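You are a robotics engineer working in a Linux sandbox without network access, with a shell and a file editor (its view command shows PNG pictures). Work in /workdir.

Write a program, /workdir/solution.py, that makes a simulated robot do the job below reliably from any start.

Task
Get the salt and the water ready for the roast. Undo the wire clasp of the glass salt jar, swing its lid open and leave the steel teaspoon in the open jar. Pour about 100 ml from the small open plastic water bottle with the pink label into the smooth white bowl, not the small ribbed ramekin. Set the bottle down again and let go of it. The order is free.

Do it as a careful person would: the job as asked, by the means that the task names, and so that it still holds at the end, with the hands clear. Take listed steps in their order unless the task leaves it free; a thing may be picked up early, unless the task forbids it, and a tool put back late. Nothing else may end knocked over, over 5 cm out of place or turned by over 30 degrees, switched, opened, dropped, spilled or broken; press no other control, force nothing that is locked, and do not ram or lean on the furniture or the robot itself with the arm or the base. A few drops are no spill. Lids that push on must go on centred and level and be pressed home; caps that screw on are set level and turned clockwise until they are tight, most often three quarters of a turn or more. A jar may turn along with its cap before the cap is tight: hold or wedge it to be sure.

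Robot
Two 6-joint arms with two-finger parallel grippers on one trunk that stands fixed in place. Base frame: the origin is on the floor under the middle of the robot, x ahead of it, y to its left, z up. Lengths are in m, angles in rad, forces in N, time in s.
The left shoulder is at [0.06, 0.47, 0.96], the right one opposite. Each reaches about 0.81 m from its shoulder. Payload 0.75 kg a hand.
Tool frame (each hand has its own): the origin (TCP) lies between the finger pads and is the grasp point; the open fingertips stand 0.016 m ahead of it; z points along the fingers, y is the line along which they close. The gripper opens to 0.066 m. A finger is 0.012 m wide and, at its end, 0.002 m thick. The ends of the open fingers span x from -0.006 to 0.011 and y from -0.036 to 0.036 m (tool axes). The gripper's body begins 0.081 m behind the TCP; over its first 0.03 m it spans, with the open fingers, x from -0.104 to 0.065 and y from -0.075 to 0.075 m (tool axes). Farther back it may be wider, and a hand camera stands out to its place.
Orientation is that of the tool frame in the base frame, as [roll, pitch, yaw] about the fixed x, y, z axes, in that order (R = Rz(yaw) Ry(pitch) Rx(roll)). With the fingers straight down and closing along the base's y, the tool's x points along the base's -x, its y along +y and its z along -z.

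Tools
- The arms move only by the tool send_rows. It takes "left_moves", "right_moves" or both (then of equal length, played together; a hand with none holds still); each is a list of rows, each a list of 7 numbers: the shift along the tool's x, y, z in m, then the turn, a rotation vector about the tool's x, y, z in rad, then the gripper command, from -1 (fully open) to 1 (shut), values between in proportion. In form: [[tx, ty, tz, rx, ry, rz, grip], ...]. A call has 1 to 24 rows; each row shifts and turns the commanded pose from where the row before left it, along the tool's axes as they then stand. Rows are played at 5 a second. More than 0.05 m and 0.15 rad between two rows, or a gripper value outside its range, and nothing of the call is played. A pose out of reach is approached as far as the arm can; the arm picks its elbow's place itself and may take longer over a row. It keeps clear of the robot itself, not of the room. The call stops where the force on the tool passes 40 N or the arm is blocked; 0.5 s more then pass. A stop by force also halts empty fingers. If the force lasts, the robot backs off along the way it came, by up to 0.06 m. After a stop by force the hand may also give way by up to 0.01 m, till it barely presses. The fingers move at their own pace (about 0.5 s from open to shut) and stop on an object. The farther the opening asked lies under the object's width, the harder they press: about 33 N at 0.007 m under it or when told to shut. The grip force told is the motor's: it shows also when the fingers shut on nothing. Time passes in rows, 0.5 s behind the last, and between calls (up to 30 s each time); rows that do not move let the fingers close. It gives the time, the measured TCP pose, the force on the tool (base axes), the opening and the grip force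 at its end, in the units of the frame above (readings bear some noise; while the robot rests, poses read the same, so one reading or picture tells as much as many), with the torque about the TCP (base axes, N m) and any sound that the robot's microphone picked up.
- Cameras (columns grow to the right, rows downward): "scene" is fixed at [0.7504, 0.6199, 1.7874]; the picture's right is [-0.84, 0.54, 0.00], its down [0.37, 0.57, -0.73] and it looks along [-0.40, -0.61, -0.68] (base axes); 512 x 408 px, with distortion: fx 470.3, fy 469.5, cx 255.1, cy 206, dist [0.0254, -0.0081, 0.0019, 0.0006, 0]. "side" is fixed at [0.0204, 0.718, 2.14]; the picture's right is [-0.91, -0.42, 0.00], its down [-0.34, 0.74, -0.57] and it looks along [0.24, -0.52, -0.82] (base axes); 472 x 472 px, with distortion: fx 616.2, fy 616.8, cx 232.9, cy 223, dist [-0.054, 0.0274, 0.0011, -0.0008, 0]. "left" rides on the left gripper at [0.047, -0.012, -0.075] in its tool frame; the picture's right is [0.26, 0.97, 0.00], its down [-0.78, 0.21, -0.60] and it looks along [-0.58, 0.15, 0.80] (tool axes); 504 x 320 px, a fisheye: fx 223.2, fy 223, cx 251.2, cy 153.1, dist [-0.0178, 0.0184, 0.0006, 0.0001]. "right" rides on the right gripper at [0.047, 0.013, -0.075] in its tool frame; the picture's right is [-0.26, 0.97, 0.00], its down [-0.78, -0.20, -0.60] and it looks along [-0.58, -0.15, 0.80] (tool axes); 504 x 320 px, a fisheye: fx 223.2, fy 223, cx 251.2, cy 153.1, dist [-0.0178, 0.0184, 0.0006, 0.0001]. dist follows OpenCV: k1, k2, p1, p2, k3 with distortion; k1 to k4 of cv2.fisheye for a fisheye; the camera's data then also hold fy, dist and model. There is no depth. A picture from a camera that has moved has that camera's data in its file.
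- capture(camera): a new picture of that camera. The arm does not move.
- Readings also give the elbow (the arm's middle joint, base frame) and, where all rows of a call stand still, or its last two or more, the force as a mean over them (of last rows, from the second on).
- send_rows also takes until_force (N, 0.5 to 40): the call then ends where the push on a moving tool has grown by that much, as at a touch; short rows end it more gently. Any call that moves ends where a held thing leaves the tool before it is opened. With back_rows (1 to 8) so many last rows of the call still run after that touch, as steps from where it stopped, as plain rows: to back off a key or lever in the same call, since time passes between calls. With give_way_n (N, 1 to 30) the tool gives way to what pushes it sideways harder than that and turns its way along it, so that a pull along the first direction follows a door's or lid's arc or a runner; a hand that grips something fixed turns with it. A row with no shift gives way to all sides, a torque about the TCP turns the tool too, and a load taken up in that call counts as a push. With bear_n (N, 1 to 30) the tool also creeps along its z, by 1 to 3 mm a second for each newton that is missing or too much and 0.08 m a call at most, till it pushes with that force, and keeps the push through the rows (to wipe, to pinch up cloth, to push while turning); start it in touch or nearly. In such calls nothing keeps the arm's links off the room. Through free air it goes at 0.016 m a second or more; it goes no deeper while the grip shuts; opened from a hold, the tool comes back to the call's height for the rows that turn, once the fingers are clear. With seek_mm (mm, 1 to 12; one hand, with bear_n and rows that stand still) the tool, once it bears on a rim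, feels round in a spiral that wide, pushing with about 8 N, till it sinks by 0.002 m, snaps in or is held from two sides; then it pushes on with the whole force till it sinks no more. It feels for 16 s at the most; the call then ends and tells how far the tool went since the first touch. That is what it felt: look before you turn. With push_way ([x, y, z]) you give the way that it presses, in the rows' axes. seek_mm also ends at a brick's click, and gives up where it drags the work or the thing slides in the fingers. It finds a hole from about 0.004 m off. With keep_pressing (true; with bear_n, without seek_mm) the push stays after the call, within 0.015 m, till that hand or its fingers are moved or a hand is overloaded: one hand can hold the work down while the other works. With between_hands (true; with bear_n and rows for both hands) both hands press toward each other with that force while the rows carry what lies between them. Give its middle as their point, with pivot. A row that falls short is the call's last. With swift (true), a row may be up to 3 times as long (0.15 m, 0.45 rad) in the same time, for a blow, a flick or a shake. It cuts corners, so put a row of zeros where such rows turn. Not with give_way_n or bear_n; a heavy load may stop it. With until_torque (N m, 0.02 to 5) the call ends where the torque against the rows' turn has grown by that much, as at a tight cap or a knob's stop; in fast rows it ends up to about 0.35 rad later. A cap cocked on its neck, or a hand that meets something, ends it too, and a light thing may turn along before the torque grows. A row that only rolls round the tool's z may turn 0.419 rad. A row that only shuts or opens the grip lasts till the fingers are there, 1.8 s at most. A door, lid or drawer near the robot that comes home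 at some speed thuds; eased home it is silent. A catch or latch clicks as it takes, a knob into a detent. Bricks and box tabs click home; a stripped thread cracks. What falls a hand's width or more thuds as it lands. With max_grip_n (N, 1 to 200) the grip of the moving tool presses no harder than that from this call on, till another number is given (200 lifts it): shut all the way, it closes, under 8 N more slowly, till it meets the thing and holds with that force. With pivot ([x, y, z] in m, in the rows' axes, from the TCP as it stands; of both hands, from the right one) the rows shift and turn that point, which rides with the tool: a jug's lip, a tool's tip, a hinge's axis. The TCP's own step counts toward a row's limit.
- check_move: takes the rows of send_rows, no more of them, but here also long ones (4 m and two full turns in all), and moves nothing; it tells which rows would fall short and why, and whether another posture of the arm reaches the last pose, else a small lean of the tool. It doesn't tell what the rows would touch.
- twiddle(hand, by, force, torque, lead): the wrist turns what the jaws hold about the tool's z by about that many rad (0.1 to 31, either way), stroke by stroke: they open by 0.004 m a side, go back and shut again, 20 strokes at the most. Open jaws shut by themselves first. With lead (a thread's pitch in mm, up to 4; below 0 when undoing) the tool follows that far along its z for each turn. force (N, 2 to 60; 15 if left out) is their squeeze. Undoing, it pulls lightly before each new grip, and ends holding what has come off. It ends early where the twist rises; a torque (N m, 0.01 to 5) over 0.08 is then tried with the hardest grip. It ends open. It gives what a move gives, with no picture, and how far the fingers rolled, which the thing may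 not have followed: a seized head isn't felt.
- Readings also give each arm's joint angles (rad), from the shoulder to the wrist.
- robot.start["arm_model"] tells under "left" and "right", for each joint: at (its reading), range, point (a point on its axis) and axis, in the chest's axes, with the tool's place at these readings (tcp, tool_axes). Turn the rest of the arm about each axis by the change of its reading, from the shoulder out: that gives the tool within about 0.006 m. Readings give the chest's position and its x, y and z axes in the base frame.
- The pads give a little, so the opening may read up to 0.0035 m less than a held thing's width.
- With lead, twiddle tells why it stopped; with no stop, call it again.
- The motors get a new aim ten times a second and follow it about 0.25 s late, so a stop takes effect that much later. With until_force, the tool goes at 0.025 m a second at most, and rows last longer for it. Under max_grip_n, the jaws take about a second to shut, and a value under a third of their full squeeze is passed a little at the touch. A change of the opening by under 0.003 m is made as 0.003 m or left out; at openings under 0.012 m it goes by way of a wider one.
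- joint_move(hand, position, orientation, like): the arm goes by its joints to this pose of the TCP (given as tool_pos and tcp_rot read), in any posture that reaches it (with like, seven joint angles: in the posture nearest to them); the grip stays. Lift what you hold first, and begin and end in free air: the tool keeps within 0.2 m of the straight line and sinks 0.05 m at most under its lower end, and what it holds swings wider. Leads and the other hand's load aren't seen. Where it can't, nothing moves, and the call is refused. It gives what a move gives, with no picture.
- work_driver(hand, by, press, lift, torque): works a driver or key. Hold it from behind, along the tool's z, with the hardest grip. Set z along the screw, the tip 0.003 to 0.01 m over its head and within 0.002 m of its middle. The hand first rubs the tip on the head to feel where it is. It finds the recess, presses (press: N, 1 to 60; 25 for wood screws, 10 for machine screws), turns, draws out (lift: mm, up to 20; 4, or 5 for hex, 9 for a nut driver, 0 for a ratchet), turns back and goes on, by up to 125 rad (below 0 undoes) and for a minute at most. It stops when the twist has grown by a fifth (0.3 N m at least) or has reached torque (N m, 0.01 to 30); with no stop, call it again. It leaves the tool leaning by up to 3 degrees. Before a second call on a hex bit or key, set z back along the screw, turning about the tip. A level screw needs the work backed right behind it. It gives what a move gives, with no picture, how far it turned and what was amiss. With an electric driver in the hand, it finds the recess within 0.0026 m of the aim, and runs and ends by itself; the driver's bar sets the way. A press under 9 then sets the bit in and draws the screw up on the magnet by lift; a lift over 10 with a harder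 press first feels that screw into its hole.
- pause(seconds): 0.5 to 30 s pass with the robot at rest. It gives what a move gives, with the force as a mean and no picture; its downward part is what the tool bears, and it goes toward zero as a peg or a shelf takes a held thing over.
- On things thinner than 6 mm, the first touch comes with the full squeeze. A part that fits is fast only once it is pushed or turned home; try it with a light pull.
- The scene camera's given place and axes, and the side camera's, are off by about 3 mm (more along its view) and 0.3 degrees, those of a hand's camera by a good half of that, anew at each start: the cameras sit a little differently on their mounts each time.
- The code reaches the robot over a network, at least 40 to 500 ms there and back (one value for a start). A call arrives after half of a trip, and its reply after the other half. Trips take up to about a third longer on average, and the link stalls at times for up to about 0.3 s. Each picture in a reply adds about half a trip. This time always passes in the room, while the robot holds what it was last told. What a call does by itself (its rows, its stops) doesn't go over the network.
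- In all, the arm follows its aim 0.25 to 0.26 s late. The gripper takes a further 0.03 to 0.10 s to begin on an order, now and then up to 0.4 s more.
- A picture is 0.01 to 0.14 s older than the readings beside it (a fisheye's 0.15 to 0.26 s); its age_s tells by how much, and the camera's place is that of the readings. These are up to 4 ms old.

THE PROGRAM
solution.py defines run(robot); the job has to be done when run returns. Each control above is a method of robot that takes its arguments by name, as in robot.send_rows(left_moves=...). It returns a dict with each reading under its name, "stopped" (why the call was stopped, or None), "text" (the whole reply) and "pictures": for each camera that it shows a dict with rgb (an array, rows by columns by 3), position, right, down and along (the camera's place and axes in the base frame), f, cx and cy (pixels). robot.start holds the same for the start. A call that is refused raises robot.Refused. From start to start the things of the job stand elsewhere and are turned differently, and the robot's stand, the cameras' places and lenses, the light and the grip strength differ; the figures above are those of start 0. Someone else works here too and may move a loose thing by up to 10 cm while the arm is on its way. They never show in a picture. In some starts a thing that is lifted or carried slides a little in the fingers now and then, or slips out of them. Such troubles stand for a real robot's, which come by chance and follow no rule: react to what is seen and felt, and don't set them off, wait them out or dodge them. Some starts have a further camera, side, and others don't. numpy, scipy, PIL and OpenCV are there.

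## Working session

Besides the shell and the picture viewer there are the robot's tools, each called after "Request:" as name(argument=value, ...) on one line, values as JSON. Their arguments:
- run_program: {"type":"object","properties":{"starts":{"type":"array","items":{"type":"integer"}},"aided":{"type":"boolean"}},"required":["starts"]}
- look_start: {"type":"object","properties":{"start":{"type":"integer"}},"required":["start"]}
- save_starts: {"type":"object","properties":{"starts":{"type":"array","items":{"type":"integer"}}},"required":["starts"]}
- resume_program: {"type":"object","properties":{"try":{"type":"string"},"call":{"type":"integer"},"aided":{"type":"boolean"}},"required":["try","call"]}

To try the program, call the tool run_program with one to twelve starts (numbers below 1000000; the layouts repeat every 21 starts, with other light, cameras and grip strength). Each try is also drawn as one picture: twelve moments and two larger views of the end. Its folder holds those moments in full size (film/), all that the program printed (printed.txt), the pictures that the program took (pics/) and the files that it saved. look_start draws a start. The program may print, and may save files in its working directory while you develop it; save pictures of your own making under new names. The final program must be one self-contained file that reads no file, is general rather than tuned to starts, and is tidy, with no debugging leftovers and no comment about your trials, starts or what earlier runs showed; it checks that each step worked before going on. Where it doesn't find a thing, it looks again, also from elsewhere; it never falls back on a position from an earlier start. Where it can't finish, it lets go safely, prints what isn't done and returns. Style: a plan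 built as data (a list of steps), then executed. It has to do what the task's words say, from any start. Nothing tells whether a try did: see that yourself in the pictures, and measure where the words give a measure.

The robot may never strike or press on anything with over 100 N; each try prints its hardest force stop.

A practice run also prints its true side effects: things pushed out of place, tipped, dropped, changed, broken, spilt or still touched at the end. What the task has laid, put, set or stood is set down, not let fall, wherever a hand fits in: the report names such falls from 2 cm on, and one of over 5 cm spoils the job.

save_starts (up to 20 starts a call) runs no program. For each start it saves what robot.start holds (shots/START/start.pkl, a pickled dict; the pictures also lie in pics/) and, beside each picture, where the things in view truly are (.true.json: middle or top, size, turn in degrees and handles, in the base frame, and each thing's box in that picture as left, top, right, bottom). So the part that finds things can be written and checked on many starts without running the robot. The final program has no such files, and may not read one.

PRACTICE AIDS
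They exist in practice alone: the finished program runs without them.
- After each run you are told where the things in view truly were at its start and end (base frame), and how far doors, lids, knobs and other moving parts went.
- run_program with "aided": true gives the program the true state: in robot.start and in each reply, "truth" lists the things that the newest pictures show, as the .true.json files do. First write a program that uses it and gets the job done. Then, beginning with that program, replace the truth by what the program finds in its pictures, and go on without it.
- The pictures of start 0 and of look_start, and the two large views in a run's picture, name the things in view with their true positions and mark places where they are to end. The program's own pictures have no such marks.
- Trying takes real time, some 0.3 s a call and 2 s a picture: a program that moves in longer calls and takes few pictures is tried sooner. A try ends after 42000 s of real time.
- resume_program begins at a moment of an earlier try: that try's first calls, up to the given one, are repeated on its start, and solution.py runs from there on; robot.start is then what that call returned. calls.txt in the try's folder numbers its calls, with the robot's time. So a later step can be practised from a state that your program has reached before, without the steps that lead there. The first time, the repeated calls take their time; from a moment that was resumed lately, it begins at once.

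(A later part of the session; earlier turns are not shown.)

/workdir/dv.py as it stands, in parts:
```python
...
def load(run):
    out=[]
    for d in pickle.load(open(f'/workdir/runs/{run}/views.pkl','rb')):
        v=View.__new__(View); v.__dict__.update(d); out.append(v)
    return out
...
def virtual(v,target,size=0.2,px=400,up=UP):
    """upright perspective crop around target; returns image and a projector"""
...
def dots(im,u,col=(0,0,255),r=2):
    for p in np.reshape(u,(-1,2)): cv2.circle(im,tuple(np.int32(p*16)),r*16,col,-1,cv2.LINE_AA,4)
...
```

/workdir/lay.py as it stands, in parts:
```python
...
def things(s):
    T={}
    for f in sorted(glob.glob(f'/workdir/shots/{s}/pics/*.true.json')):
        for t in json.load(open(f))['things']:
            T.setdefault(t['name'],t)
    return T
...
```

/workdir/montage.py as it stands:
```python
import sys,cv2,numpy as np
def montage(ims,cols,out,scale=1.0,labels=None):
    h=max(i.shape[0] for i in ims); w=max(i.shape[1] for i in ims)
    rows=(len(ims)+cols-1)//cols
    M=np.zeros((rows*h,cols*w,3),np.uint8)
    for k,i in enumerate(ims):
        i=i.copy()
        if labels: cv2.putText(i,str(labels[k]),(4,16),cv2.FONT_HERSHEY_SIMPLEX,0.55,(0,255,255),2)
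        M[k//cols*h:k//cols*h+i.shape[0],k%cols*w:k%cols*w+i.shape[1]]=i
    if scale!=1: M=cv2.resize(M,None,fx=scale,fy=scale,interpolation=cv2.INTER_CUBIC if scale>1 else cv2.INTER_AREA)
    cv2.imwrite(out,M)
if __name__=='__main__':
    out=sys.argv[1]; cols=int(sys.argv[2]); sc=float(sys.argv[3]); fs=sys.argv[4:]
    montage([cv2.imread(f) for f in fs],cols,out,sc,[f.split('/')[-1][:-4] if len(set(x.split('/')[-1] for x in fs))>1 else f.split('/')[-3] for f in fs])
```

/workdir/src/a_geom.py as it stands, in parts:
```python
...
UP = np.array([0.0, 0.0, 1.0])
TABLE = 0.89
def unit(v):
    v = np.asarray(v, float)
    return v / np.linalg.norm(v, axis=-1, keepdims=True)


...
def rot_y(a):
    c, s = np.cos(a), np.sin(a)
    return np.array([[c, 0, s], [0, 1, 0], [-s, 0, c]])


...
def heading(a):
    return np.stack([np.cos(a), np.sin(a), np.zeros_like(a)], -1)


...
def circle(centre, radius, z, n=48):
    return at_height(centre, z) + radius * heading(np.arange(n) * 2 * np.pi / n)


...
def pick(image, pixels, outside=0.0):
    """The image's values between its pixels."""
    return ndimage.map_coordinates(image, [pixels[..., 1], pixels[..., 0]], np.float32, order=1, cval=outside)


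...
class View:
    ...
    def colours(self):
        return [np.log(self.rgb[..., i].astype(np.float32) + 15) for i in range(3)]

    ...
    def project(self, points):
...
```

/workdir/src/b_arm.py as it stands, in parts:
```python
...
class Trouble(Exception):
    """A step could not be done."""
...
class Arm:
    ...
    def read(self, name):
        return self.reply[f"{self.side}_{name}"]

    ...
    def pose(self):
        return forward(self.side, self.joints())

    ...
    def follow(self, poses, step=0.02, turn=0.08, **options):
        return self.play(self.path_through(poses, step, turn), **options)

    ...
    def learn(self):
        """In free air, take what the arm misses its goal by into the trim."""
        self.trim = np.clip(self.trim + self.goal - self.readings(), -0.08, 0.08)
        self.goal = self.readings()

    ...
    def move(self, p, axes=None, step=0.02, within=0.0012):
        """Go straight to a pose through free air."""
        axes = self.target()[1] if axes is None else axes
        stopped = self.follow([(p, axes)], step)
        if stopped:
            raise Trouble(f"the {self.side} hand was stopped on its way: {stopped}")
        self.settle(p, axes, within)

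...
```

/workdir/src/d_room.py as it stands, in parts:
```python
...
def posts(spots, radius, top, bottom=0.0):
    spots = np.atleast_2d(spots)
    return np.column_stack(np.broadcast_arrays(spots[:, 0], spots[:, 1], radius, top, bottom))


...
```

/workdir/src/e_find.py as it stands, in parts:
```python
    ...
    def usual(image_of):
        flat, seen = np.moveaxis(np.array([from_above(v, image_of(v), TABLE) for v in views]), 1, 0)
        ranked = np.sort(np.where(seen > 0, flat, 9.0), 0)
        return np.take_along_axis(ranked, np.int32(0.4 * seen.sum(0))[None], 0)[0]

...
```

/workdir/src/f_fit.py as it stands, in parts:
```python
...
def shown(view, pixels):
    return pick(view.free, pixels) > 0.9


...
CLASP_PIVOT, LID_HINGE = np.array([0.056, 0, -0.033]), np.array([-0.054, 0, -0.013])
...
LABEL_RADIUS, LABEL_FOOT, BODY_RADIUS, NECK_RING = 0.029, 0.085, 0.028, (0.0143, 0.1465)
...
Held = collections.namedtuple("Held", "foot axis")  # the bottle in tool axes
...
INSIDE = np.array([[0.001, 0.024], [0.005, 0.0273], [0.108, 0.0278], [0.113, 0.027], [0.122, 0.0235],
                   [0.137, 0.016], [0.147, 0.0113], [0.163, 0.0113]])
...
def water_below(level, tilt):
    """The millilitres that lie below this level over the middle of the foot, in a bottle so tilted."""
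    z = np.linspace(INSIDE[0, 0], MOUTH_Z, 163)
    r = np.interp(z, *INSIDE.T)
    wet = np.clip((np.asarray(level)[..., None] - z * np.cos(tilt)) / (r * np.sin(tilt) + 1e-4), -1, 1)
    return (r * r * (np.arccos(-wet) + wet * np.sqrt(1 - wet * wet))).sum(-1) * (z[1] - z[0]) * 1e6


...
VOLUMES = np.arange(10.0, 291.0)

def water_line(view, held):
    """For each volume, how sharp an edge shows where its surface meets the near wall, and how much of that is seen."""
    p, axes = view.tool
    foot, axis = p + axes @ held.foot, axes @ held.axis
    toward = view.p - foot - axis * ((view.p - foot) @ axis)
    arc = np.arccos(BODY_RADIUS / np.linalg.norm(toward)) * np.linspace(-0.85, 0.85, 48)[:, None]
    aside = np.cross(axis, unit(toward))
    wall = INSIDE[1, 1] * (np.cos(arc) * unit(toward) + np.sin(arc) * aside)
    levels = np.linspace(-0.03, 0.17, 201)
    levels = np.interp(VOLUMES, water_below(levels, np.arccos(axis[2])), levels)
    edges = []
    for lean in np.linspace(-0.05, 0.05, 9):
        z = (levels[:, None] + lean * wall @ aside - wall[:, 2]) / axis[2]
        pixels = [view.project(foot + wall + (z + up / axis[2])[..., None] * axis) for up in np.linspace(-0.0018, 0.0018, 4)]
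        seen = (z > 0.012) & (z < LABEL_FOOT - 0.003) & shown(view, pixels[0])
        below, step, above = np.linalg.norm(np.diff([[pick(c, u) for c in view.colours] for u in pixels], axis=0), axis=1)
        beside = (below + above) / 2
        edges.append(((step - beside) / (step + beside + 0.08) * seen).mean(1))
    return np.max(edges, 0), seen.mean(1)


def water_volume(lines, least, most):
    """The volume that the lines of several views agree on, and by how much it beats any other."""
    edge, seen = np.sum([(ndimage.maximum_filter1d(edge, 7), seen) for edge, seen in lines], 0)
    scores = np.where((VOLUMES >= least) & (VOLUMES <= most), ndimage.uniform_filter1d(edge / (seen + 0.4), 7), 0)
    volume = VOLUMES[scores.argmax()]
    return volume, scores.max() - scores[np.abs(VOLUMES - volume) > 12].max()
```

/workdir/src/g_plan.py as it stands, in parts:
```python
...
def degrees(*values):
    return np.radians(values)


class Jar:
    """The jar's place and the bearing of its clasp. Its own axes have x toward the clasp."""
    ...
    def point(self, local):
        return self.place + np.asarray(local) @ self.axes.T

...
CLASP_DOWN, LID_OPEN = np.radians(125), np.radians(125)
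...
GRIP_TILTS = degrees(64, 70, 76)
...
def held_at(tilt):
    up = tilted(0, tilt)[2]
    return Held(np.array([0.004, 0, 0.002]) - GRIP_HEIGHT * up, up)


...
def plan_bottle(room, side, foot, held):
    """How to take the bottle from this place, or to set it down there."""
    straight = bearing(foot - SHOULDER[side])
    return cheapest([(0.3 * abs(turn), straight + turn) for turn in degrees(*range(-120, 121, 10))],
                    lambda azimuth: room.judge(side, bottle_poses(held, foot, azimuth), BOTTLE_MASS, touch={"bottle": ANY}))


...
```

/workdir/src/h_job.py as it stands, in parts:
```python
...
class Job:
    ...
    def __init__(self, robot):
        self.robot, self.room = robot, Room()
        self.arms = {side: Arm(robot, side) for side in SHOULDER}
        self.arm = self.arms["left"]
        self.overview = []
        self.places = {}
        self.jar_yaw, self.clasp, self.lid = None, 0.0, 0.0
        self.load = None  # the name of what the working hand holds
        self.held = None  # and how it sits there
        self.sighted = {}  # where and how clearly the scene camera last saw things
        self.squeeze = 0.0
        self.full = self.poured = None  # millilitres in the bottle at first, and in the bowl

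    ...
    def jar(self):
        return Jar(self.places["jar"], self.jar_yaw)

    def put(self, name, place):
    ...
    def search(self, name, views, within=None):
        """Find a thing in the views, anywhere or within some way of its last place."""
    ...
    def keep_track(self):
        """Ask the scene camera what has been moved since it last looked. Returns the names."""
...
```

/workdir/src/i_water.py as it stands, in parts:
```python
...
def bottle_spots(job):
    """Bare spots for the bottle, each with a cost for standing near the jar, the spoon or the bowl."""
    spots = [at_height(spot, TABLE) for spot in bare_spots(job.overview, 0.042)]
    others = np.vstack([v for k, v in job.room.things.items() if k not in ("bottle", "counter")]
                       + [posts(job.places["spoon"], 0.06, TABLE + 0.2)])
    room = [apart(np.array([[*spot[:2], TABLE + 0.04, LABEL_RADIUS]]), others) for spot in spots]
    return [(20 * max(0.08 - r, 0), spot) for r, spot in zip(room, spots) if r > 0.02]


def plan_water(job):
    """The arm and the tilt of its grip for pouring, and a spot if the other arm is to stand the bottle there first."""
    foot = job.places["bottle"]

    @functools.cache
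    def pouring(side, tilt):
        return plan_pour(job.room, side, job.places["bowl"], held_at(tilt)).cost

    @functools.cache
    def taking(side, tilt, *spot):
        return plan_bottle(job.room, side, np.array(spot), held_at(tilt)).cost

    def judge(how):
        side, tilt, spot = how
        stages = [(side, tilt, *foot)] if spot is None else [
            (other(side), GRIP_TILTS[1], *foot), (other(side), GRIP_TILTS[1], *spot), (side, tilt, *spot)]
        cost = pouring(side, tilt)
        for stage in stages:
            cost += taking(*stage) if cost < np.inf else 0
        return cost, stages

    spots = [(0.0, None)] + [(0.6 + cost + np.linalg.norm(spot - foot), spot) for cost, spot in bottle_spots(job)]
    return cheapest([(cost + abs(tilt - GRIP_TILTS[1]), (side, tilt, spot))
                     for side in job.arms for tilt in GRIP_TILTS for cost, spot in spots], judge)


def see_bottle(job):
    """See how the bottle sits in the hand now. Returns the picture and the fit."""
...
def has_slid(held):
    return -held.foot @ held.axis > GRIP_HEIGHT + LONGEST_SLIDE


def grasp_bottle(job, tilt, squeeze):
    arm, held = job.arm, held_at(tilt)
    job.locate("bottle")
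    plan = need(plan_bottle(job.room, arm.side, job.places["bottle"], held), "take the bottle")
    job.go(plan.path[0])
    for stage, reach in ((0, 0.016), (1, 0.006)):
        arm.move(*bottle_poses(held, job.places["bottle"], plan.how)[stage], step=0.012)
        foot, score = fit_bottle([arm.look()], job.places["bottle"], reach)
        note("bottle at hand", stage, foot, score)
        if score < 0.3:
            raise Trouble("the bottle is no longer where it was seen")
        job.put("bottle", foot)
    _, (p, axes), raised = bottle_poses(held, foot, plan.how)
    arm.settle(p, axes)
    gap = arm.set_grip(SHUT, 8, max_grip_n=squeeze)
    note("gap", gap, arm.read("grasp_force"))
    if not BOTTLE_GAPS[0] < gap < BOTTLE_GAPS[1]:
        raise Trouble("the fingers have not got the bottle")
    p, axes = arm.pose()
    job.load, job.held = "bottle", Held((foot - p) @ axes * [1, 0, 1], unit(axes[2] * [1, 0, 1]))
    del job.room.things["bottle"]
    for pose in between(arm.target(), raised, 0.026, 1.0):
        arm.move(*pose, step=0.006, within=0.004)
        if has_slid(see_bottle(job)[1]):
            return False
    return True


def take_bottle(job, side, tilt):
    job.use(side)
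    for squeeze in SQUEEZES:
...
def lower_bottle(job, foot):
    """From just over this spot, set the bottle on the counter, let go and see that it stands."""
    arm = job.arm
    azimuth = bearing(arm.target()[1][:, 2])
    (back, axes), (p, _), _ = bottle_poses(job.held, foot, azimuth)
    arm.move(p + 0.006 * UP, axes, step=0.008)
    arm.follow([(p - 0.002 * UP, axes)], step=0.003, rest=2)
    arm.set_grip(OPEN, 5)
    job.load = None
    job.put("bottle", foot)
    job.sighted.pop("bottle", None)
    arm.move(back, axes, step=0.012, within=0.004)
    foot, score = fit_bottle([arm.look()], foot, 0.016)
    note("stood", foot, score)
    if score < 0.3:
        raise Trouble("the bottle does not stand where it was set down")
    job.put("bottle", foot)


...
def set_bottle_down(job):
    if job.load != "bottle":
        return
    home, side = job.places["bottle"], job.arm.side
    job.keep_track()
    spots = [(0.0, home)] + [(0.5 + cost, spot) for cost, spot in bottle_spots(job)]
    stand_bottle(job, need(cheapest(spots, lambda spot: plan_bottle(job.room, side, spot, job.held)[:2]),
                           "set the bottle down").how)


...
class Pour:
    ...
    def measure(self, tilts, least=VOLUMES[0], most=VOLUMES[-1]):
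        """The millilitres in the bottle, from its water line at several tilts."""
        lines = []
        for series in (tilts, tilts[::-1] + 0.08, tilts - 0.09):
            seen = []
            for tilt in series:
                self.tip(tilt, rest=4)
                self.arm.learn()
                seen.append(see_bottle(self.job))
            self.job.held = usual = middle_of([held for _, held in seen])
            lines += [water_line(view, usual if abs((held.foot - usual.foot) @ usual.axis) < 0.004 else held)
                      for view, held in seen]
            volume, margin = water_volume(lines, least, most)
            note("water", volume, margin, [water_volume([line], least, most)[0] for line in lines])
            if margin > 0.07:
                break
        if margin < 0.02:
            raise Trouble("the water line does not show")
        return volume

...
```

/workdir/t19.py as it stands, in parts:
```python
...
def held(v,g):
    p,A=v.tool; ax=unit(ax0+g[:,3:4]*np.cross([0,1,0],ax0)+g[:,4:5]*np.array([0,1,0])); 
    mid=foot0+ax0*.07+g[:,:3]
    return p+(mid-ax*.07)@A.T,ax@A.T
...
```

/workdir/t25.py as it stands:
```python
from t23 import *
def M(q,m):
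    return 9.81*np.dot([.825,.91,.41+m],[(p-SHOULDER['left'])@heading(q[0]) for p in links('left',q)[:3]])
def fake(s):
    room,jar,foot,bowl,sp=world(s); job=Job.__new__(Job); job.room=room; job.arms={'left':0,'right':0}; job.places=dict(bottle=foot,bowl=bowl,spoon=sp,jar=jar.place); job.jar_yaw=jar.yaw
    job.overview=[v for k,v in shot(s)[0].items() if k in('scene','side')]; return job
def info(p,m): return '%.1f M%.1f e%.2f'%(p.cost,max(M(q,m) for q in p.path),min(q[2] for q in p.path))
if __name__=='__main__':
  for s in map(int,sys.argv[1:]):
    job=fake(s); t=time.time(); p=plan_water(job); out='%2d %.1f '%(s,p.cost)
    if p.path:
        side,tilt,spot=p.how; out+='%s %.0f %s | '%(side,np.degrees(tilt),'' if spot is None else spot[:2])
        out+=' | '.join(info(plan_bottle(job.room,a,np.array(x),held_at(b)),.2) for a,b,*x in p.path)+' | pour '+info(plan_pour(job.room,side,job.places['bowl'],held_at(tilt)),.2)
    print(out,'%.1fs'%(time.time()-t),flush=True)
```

```bash
cd /workdir && python3 - <<'EOF'
def sub(f,a,b,n=1):
    s=open(f).read(); assert s.count(a)>=1,(f,a); open(f,'w').write(s.replace(a,b,n))
f='src/i_water.py'
sub(f,'''    others = np.vstack([v for k, v in job.room.things.items() if k not in ("bottle", "counter")]
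                       + [posts(job.places["spoon"], 0.06, TABLE + 0.2)])
''','''    spoon = job.places["spoon"][:3] + np.outer([-0.055, -0.02, 0.02, 0.055], heading(job.places["spoon"][3]))
    others = np.vstack([v for k, v in job.room.things.items() if k not in ("bottle", "counter")]
                       + [posts(spoon, 0.015, TABLE + 0.2)])
''')
sub(f,'''(20 * max(0.08 - r, 0), spot) for r, spot in zip(room, spots) if r > 0.02]''','''(20 * max(0.1 - r, 0), spot) for r, spot in zip(room, spots) if r > 0.016]''')
sub(f,'''[(0.6 + cost + np.linalg.norm(spot - foot), spot)''','''[(0.6 + 0.2 * cost + np.linalg.norm(spot - foot), spot)''')
sub(f,'''    home, side = job.places["bottle"], job.arm.side
    job.keep_track()
    spots = [(0.0, home)] + [(0.5 + cost, spot) for cost, spot in bottle_spots(job)]
''','''    job.keep_track()
    side, spots = job.arm.side, [(0.5 + cost + np.linalg.norm(spot - job.home), spot) for cost, spot in bottle_spots(job)]
    spots.append((0.0, job.home))
''')
sub(f,'''        job.put("bottle", foot)
    _, (p, axes), raised''','''        job.put("bottle", foot)
    if job.home is None:
        job.home = foot
    _, (p, axes), raised''')
sub('src/h_job.py','''        self.squeeze = 0.0
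''','''        self.home, self.squeeze = None, 0.0  # where the bottle stood, and how firmly it has to be held
''')
EOF
(python3 t25.py 1 2 11 > o1.txt 2>&1 & python3 t25.py 13 16 18 0 > o2.txt 2>&1; wait); cat o1.txt o2.txt | cut -c1-200 | head -40; python3 - <<'EOF'
from t25 import *
job=fake(1); S=bottle_spots(job)
for c,sp in S:
    if sp[0]<.6 and -.1<sp[1]<.2:
        o=[plan_bottle(job.room,'right',sp,held_at(t)) for t in GRIP_TILTS]; print(sp[:2],'%.1f'%c,' | '.join(info(p,.2) if p.path else '-' for p in o))
EOF
```

```text
 1 3.5 right 70 [0.52 0.06] | 1.5 M11.3 e1.01 | 0.1 M9.2 e1.61 | 0.2 M10.9 e1.12 | pour 0.6 M11.1 e0.90 4.0s
 2 2.1 right 70 [0.44 0.08] | 0.1 M6.8 e2.12 | 0.2 M8.0 e1.84 | 0.1 M10.2 e1.33 | pour 1.0 M11.3 e0.67 5.7s
11 1.6 right 70 [0.4  0.14] | 0.1 M9.9 e1.43 | 0.1 M6.1 e2.24 | 0.2 M10.8 e1.14 | pour 0.5 M11.1 e1.01 5.0s
13 1.8 right 76 [0.4  0.02] | 0.1 M9.7 e1.49 | 0.1 M8.1 e1.85 | 0.2 M9.0 e1.66 | pour 0.3 M10.7 e0.99 5.7s
16 1.7 right 70 [0.4  0.14] | 0.1 M10.0 e1.40 | 0.1 M6.1 e2.24 | 0.2 M10.8 e1.14 | pour 0.4 M9.9 e1.18 3.7s
18 1.6 right 76 [0.4  0.14] | 0.1 M9.0 e1.66 | 0.1 M6.1 e2.24 | 0.1 M10.8 e1.21 | pour 0.3 M10.5 e0.97 6.3s
 0 1.6 right 76  | 0.9 M11.1 e1.13 | pour 0.5 M11.2 e0.93 6.9s
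[0.44 0.18] 1.0 5.8 M11.9 e0.59 | 4.7 M11.8 e0.77 | 4.0 M11.7 e0.88
[0.46 0.16] 1.3 4.6 M11.8 e0.69 | 3.6 M11.7 e0.84 | 3.0 M11.6 e0.94
[0.48 0.14] 1.5 3.7 M11.6 e0.76 | 2.8 M11.5 e0.89 | 2.3 M11.5 e0.99
[0.5 0.1] 1.6 1.3 M11.2 e0.96 | 1.0 M11.1 e1.07 | 0.8 M11.1 e1.14
[0.5  0.12] 1.4 3.0 M11.5 e0.81 | 2.3 M11.4 e0.93 | 1.9 M11.4 e1.02
[0.5  0.14] 1.2 5.7 M11.9 e0.60 | 4.5 M11.8 e0.77 | 3.8 M11.7 e0.88
[0.52 0.06] 1.6 0.4 M11.0 e1.02 | 0.2 M10.9 e1.12 | 0.2 M10.8 e1.19
[0.52 0.08] 1.4 1.1 M11.2 e0.99 | 0.9 M11.2 e1.00 | 0.8 M11.1 e1.08
[0.52 0.1 ] 1.3 2.6 M11.5 e0.85 | 1.9 M11.4 e0.97 | 1.6 M11.3 e1.05
[0.52 0.12] 1.0 4.9 M11.8 e0.66 | 3.9 M11.7 e0.82 | 3.3 M11.6 e0.92
[0.52 0.14] 0.9 8.0 M12.1 e0.44 | 6.8 M12.0 e0.62 | 5.8 M11.9 e0.76
[ 0.54 -0.06] 1.4 - | - | -
[ 0.54 -0.04] 1.7 2.3 M11.1 e0.60 | 1.9 M11.1 e0.70 | 1.7 M11.1 e0.76
[0.54 0.04] 1.5 1.1 M11.2 e0.89 | 0.7 M11.1 e0.99 | 0.6 M11.0 e1.06
[0.54 0.06] 1.3 1.3 M11.2 e0.91 | 0.9 M11.2 e1.02 | 0.7 M11.1 e1.09
[0.54 0.08] 1.1 2.4 M11.4 e0.87 | 2.0 M11.3 e0.99 | 1.8 M11.3 e1.07
[0.54 0.1 ] 0.9 4.4 M11.7 e0.70 | 3.5 M11.6 e0.85 | 2.9 M11.6 e0.95
[0.54 0.12] 0.7 7.6 M12.1 e0.44 | 6.1 M11.9 e0.67 | 5.2 M11.9 e0.80
[0.54 0.14] 0.5 - | - | 8.4 M12.2 e0.59
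[0.54 0.16] 0.3 - | - | -
[ 0.56 -0.08] 1.4 - | - | -
[ 0.56 -0.06] 1.1 - | - | -
[ 0.56 -0.04] 1.3 - | 3.8 M11.4 e0.45 | 3.4 M11.4 e0.56
[ 0.56 -0.02] 1.4 2.9 M11.3 e0.64 | 2.4 M11.2 e0.74 | 2.1 M11.2 e0.82
[0.56 0.06] 0.9 3.0 M11.5 e0.77 | 2.3 M11.4 e0.90 | 1.9 M11.4 e0.99
[0.56 0.08] 0.8 4.2 M11.7 e0.73 | 3.4 M11.6 e0.87 | 3.0 M11.5 e0.96
[0.56 0.1 ] 0.5 7.0 M12.0 e0.49 | 5.6 M11.9 e0.70 | 4.8 M11.8 e0.82
[0.56 0.12] 0.4 - | 9.1 M12.2 e0.44 | 7.7 M12.1 e0.63
[0.56 0.14] 0.1 - | - | -
[0.56 0.16] 0.0 - | - | -
[0.56 0.18] 0.0 - | - | -
[ 0.58 -0.1 ] 1.3 - | - | -
[ 0.58 -0.08] 1.1 - | - | -
[ 0.58 -0.06] 0.8 - | - | -
[0.58 0.08] 0.4 6.7 M12.0 e0.52 | 5.4 M11.9 e0.72 | 4.8 M11.8 e0.84
[0.58 0.1 ] 0.2 - | 8.6 M12.2 e0.48 | 7.3 M12.1 e0.66
[0.58 0.12] 0.0 - | - | -
[0.58 0.14] 0.0 - | - | -
[0.58 0.16] 0.0 - | - | -
[0.58 0.18] 0.0 - | - | -
```

```bash
cd /workdir && cat > t33.py <<'EOF'
from dv import *
def line_points(v,foot,axis,vols,n=48):
    tilt=np.arccos(axis[2]); lv=np.linspace(-.03,.17,200); level=np.interp(vols,water_below(lv,tilt),lv)
    t=v.p-foot; t=t-axis*(t@axis); limb=np.arccos(.028/np.linalg.norm(t)); t=unit(t); s=np.cross(axis,t)
    a=limb*np.linspace(-.9,.9,n)[:,None]; rad=.0275*(np.cos(a)*t+np.sin(a)*s)
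    z=(level[:,None]-rad[:,2])/axis[2]; P=foot+rad+z[...,None]*axis
    return P,(z>.008)&(z<.083)
def readings(r):
    """reading views with their held fits (parsed from notes)"""
    A=load(r); out=[]
    for l in open(f'runs/{r}/notes.txt'):
        m=re.match(r'\d+ v(\d+) t\d+ held \[(.*?)\] \[(.*?)\]',l)
        if m and 'measure' in A[int(m[1])-1].tag: out.append((A[int(m[1])-1],Held(*(np.array(m[k].split(),float) for k in(2,3)))))
    return out
def vmap(v,h,label=''):
    p,A=v.tool; foot,axis=p+A@h[0],A@h[1]
    vols=np.arange(20,250,1.); P,ok=line_points(v,foot,axis,vols,150); u=v.project(P)
    m=np.dstack([pick(c,u) for c in v.colours[::-1]])
    m=np.uint8(np.clip((m-np.median(m[ok]))*200+128,0,255))*np.where(ok,1,.6)[...,None]
    m=np.ascontiguousarray(np.uint8(m)[::-1])
    for q in range(40,250,20): cv2.line(m,(0,230-(q-20)),(5,230-(q-20)),(0,0,255) if q%100==0 else (0,255,0),1)
    cv2.putText(m,'%s %.0f'%(label,np.degrees(np.arccos(axis[2]))),(8,224),0,.4,(0,0,255),1)
    return m
if __name__=='__main__':
    rows=[]
    for a in sys.argv[1:]:
        r,k=a.split(':'); R=readings(r)[int(k):int(k)+8]; maps=[vmap(v,h,r[-2:]) for v,h in R]
        maps+=[maps[0]*0]*(8-len(maps)); rows.append(np.hstack(maps))
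    cv2.imwrite('v/a.png',np.vstack(rows))
EOF
python3 t33.py 020_start5:0 020_start5:8 020_start16:0 020_start10:4 2>&1 | tail -3
```

```text
(no output)
```

View /workdir/v/a.png

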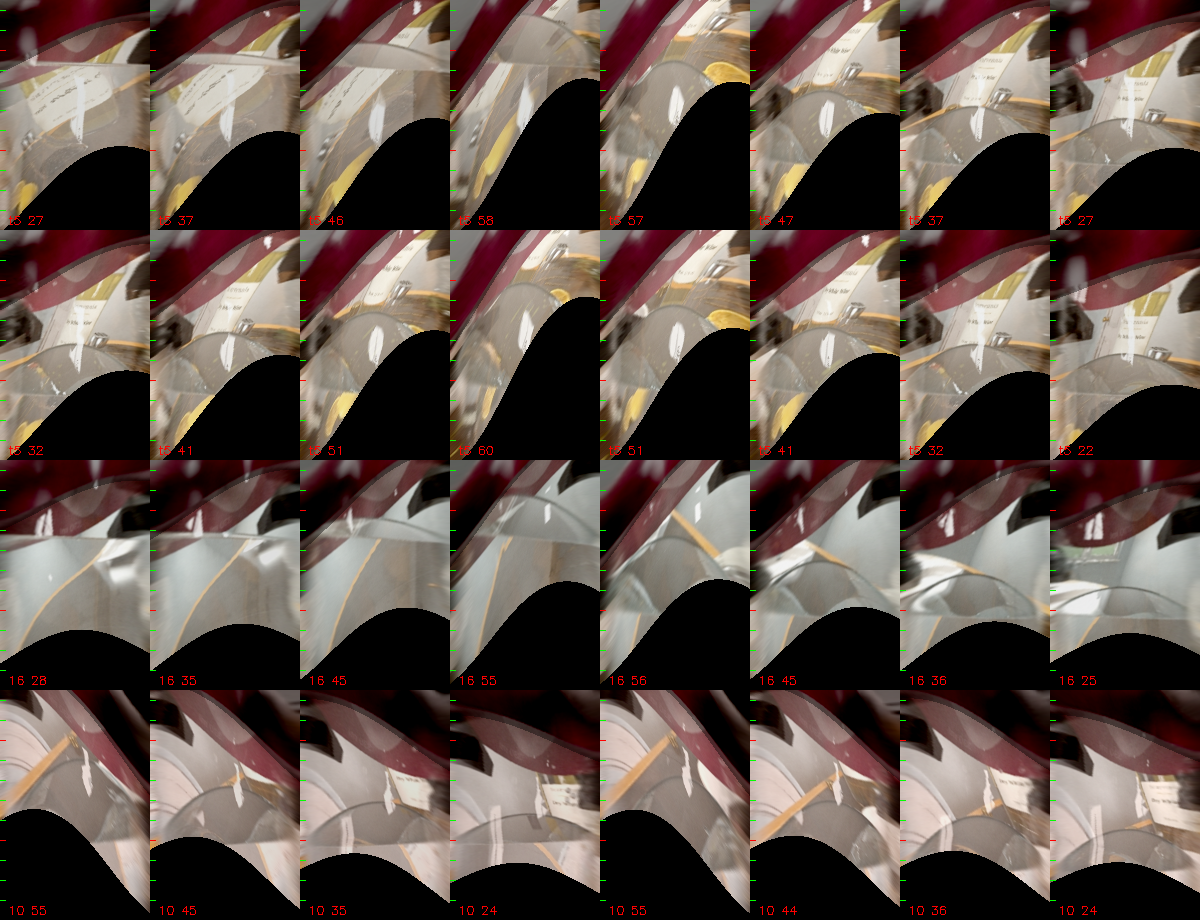

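```bash
cd /workdir && python3 - <<'EOF'
f='src/f_fit.py'
s=open(f).read()
a=s.index('def water_line(view, held):'); b=s.index('def water_volume(')
s=s[:a]+'''def water_line(view, held, far):
    """For each volume, how sharp an edge shows where its surface meets the near or far wall, and how much is seen."""
    p, axes = view.tool
    foot, axis = p + axes @ held.foot, axes @ held.axis
    eye = view.p - foot
    toward = eye - axis * (eye @ axis)
    limb, aside = np.arccos(BODY_RADIUS / np.linalg.norm(toward)), np.cross(axis, unit(toward))
    arc = np.linspace(-0.8, 0.8, 40)[:, None] * (np.pi - limb if far else limb) + np.pi * far
    wall = INSIDE[1, 1] * (np.cos(arc) * unit(toward) + np.sin(arc) * aside)
    inside = np.maximum(-2 * (wall * (toward - wall)).sum(1) / ((toward - wall) ** 2).sum(1), 0)
    levels = np.linspace(-0.03, 0.17, 201)
    levels = np.interp(VOLUMES, water_below(levels, np.arccos(axis[2])), levels)[:, None]
    edges = []
    for lean in np.linspace(-0.05, 0.05, 9):
        z = (levels + lean * wall @ aside - wall[:, 2]) / axis[2]
        pixels = [view.project(foot + wall + (z + up / axis[2])[..., None] * axis)
                  for up in np.linspace(-0.0018, 0.0018, 4) * (1 + 0.6 * far)]
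        seen = (z > 0.012) & (z + inside * (eye @ axis - z) < LABEL_FOOT - 0.003) & shown(view, pixels[0])
        if far:
            seen &= (levels < eye[2] - 0.004) & (z < LABEL_FOOT + 0.02)
        below, step, above = np.linalg.norm(np.diff([[pick(c, u) for c in view.colours] for u in pixels], axis=0), axis=1)
        beside = (below + above) / 2
        edges.append(((step - beside) / (step + beside + 0.08) * seen).mean(1))
    return np.max(edges, 0), seen.mean(1)


'''+s[b:]
open(f,'w').write(s)
EOF
cat > t34.py <<'EOF'
from t33 import *
for r in sys.argv[1:]:
    R=readings(r); print(r)
    for k in range(0,len(R),4):
        G=R[k:k+4]; ax=unit(np.median([h.axis for v,h in G],0)*[1,0,1]); mid=np.median([h.foot+.07*h.axis for v,h in G],0); h=Held(mid-.07*ax,ax)
        N=[water_line(v,h,False) for v,_ in G]; F=[water_line(v,h,True) for v,_ in G]
        print('  near %3.0f %.2f  far %3.0f %.2f  both %3.0f %.2f'%(*water_volume(N,0,300),*water_volume(F,0,300),*water_volume(N+F,0,300)),[int(water_volume([l],0,300)[0]) for l in F])
EOF
python3 t34.py 020_start{0,5,7,10,16} 2>&1 | tail -40 | cut -c1-200
```

```text
020_start0
  near 183 0.24  far 184 0.36  both 183 0.34 [108, 186, 184, 184]
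  near 100 0.29  far 105 0.35  both 102 0.33 [107, 106, 104, 103]
  near  87 0.25  far  92 0.36  both  90 0.30 [93, 94, 92, 92]
020_start5
  near 184 0.15  far 189 0.30  both 187 0.19 [27, 189, 187, 187]
  near  87 0.01  far  90 0.14  both  89 0.07 [90, 88, 94, 91]
  near  89 0.07  far  92 0.15  both  91 0.13 [174, 95, 89, 93]
  near  87 0.05  far  90 0.15  both  89 0.11 [90, 88, 174, 90]
020_start7
  near 168 0.27  far 169 0.22  both 169 0.24 [170, 170, 168, 169]
  near  99 0.28  far  99 0.04  both  99 0.17 [165, 134, 110, 167]
  near  69 0.20  far  69 0.05  both  69 0.13 [163, 121, 107, 69]
020_start10
  near 165 0.14  far 166 0.20  both 165 0.16 [156, 166, 165, 167]
  near  95 0.34  far  97 0.15  both  96 0.22 [100, 96, 96, 97]
  near  64 0.24  far  66 0.09  both  65 0.10 [102, 63, 63, 67]
020_start16
  near 172 0.10  far 172 0.30  both 172 0.14 [33, 172, 171, 171]
  near  92 0.03  far  94 0.17  both  93 0.05 [96, 95, 95, 145]
  near  72 0.03  far  69 0.07  both  71 0.04 [69, 95, 93, 145]
```

```bash
cd /workdir && python3 - <<'EOF'
def sub(f,a,b,n=1):
    s=open(f).read(); assert s.count(a)>=1,(f,a); open(f,'w').write(s.replace(a,b,n))
f='src/i_water.py'
sub(f,'''            lines += [water_line(view, usual if abs((held.foot - usual.foot) @ usual.axis) < 0.004 else held)
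                      for view, held in seen]
''','''            lines += [water_line(view, usual if abs((held.foot - usual.foot) @ usual.axis) < 0.004 else held, far)
                      for view, held in seen for far in (False, True)]
''')
sub(f,'''        if has_slid(see_bottle(job)[1]):
            return False
    return True
''','''        if has_slid(see_bottle(job)[1]):
            return False
    if arm.pose()[0][2] < raised[0][2] - 0.02:
        lower_bottle(job, foot - 0.035 * heading(plan.how))
        raise Trouble("the arm cannot lift the bottle so far out")
    return True
''')
sub(f,'''    arm.move(p + 0.006 * UP, axes, step=0.008)
    arm.follow([(p - 0.002 * UP, axes)], step=0.003, rest=2)
''','''    arm.follow([(p + 0.006 * UP, axes)], step=0.008)
    arm.learn()
    arm.follow([(p - 0.002 * UP, axes)], step=0.003, rest=2)
''')
EOF
cat > t38.py <<'EOF'
from dv import *
def jar_of(r):
    L=open(f'runs/{r}/notes.txt').read().split('\n')
    pl=[l for l in L if 'locate jar' in l][-1]; cl=[l for l in L if ' clasp [' in l and 'truth' not in l][-1]
    return Jar(np.array(re.search(r'\[(.*?)\]',pl)[1].split(),float),np.radians(float(re.search(r'\[(.*?)\]',cl)[1].split()[0])))
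if __name__=='__main__':
  rows=[]
  for r in sys.argv[1:]:
    V=[v for v in load(r) if v.tag=='open']; jar=jar_of(r); ims=[]
    print(r,[v.name for v in V])
    for v in V[:4]+[v for v in V if v.name=='scene'][:1]:
        im,pr=virtual(v,jar.point([-.04,0,.0]),.24,300)
        ring=jar.point(LID_HINGE+(circle((0,0),.041,-.008,16)-LID_HINGE)@rot_y(-LID_OPEN).T); dots(im,pr(ring),(0,255,0),1)
        dots(im,pr(jar.point(circle((0,0),.043,-.018,16))),(0,0,255),1); ims.append(im)
    rows.append(np.hstack(ims+[ims[0]*0]*(5-len(ims))))
  cv2.imwrite('v/a.png',np.vstack(rows))
EOF
python3 t38.py 018_start{0,3,11,20} 2>&1 | tail
```

```text
018_start0 ['right', 'right', 'right', 'right', 'scene', 'side', 'right', 'right', 'right', 'right']
018_start3 ['left', 'left', 'left', 'left', 'scene', 'side', 'left', 'left', 'left', 'left']
018_start11 ['right', 'right', 'right', 'right', 'scene', 'side', 'left', 'left', 'left', 'left']
018_start20 ['left', 'left', 'left', 'left', 'scene', 'side', 'left', 'left', 'left', 'left']
```

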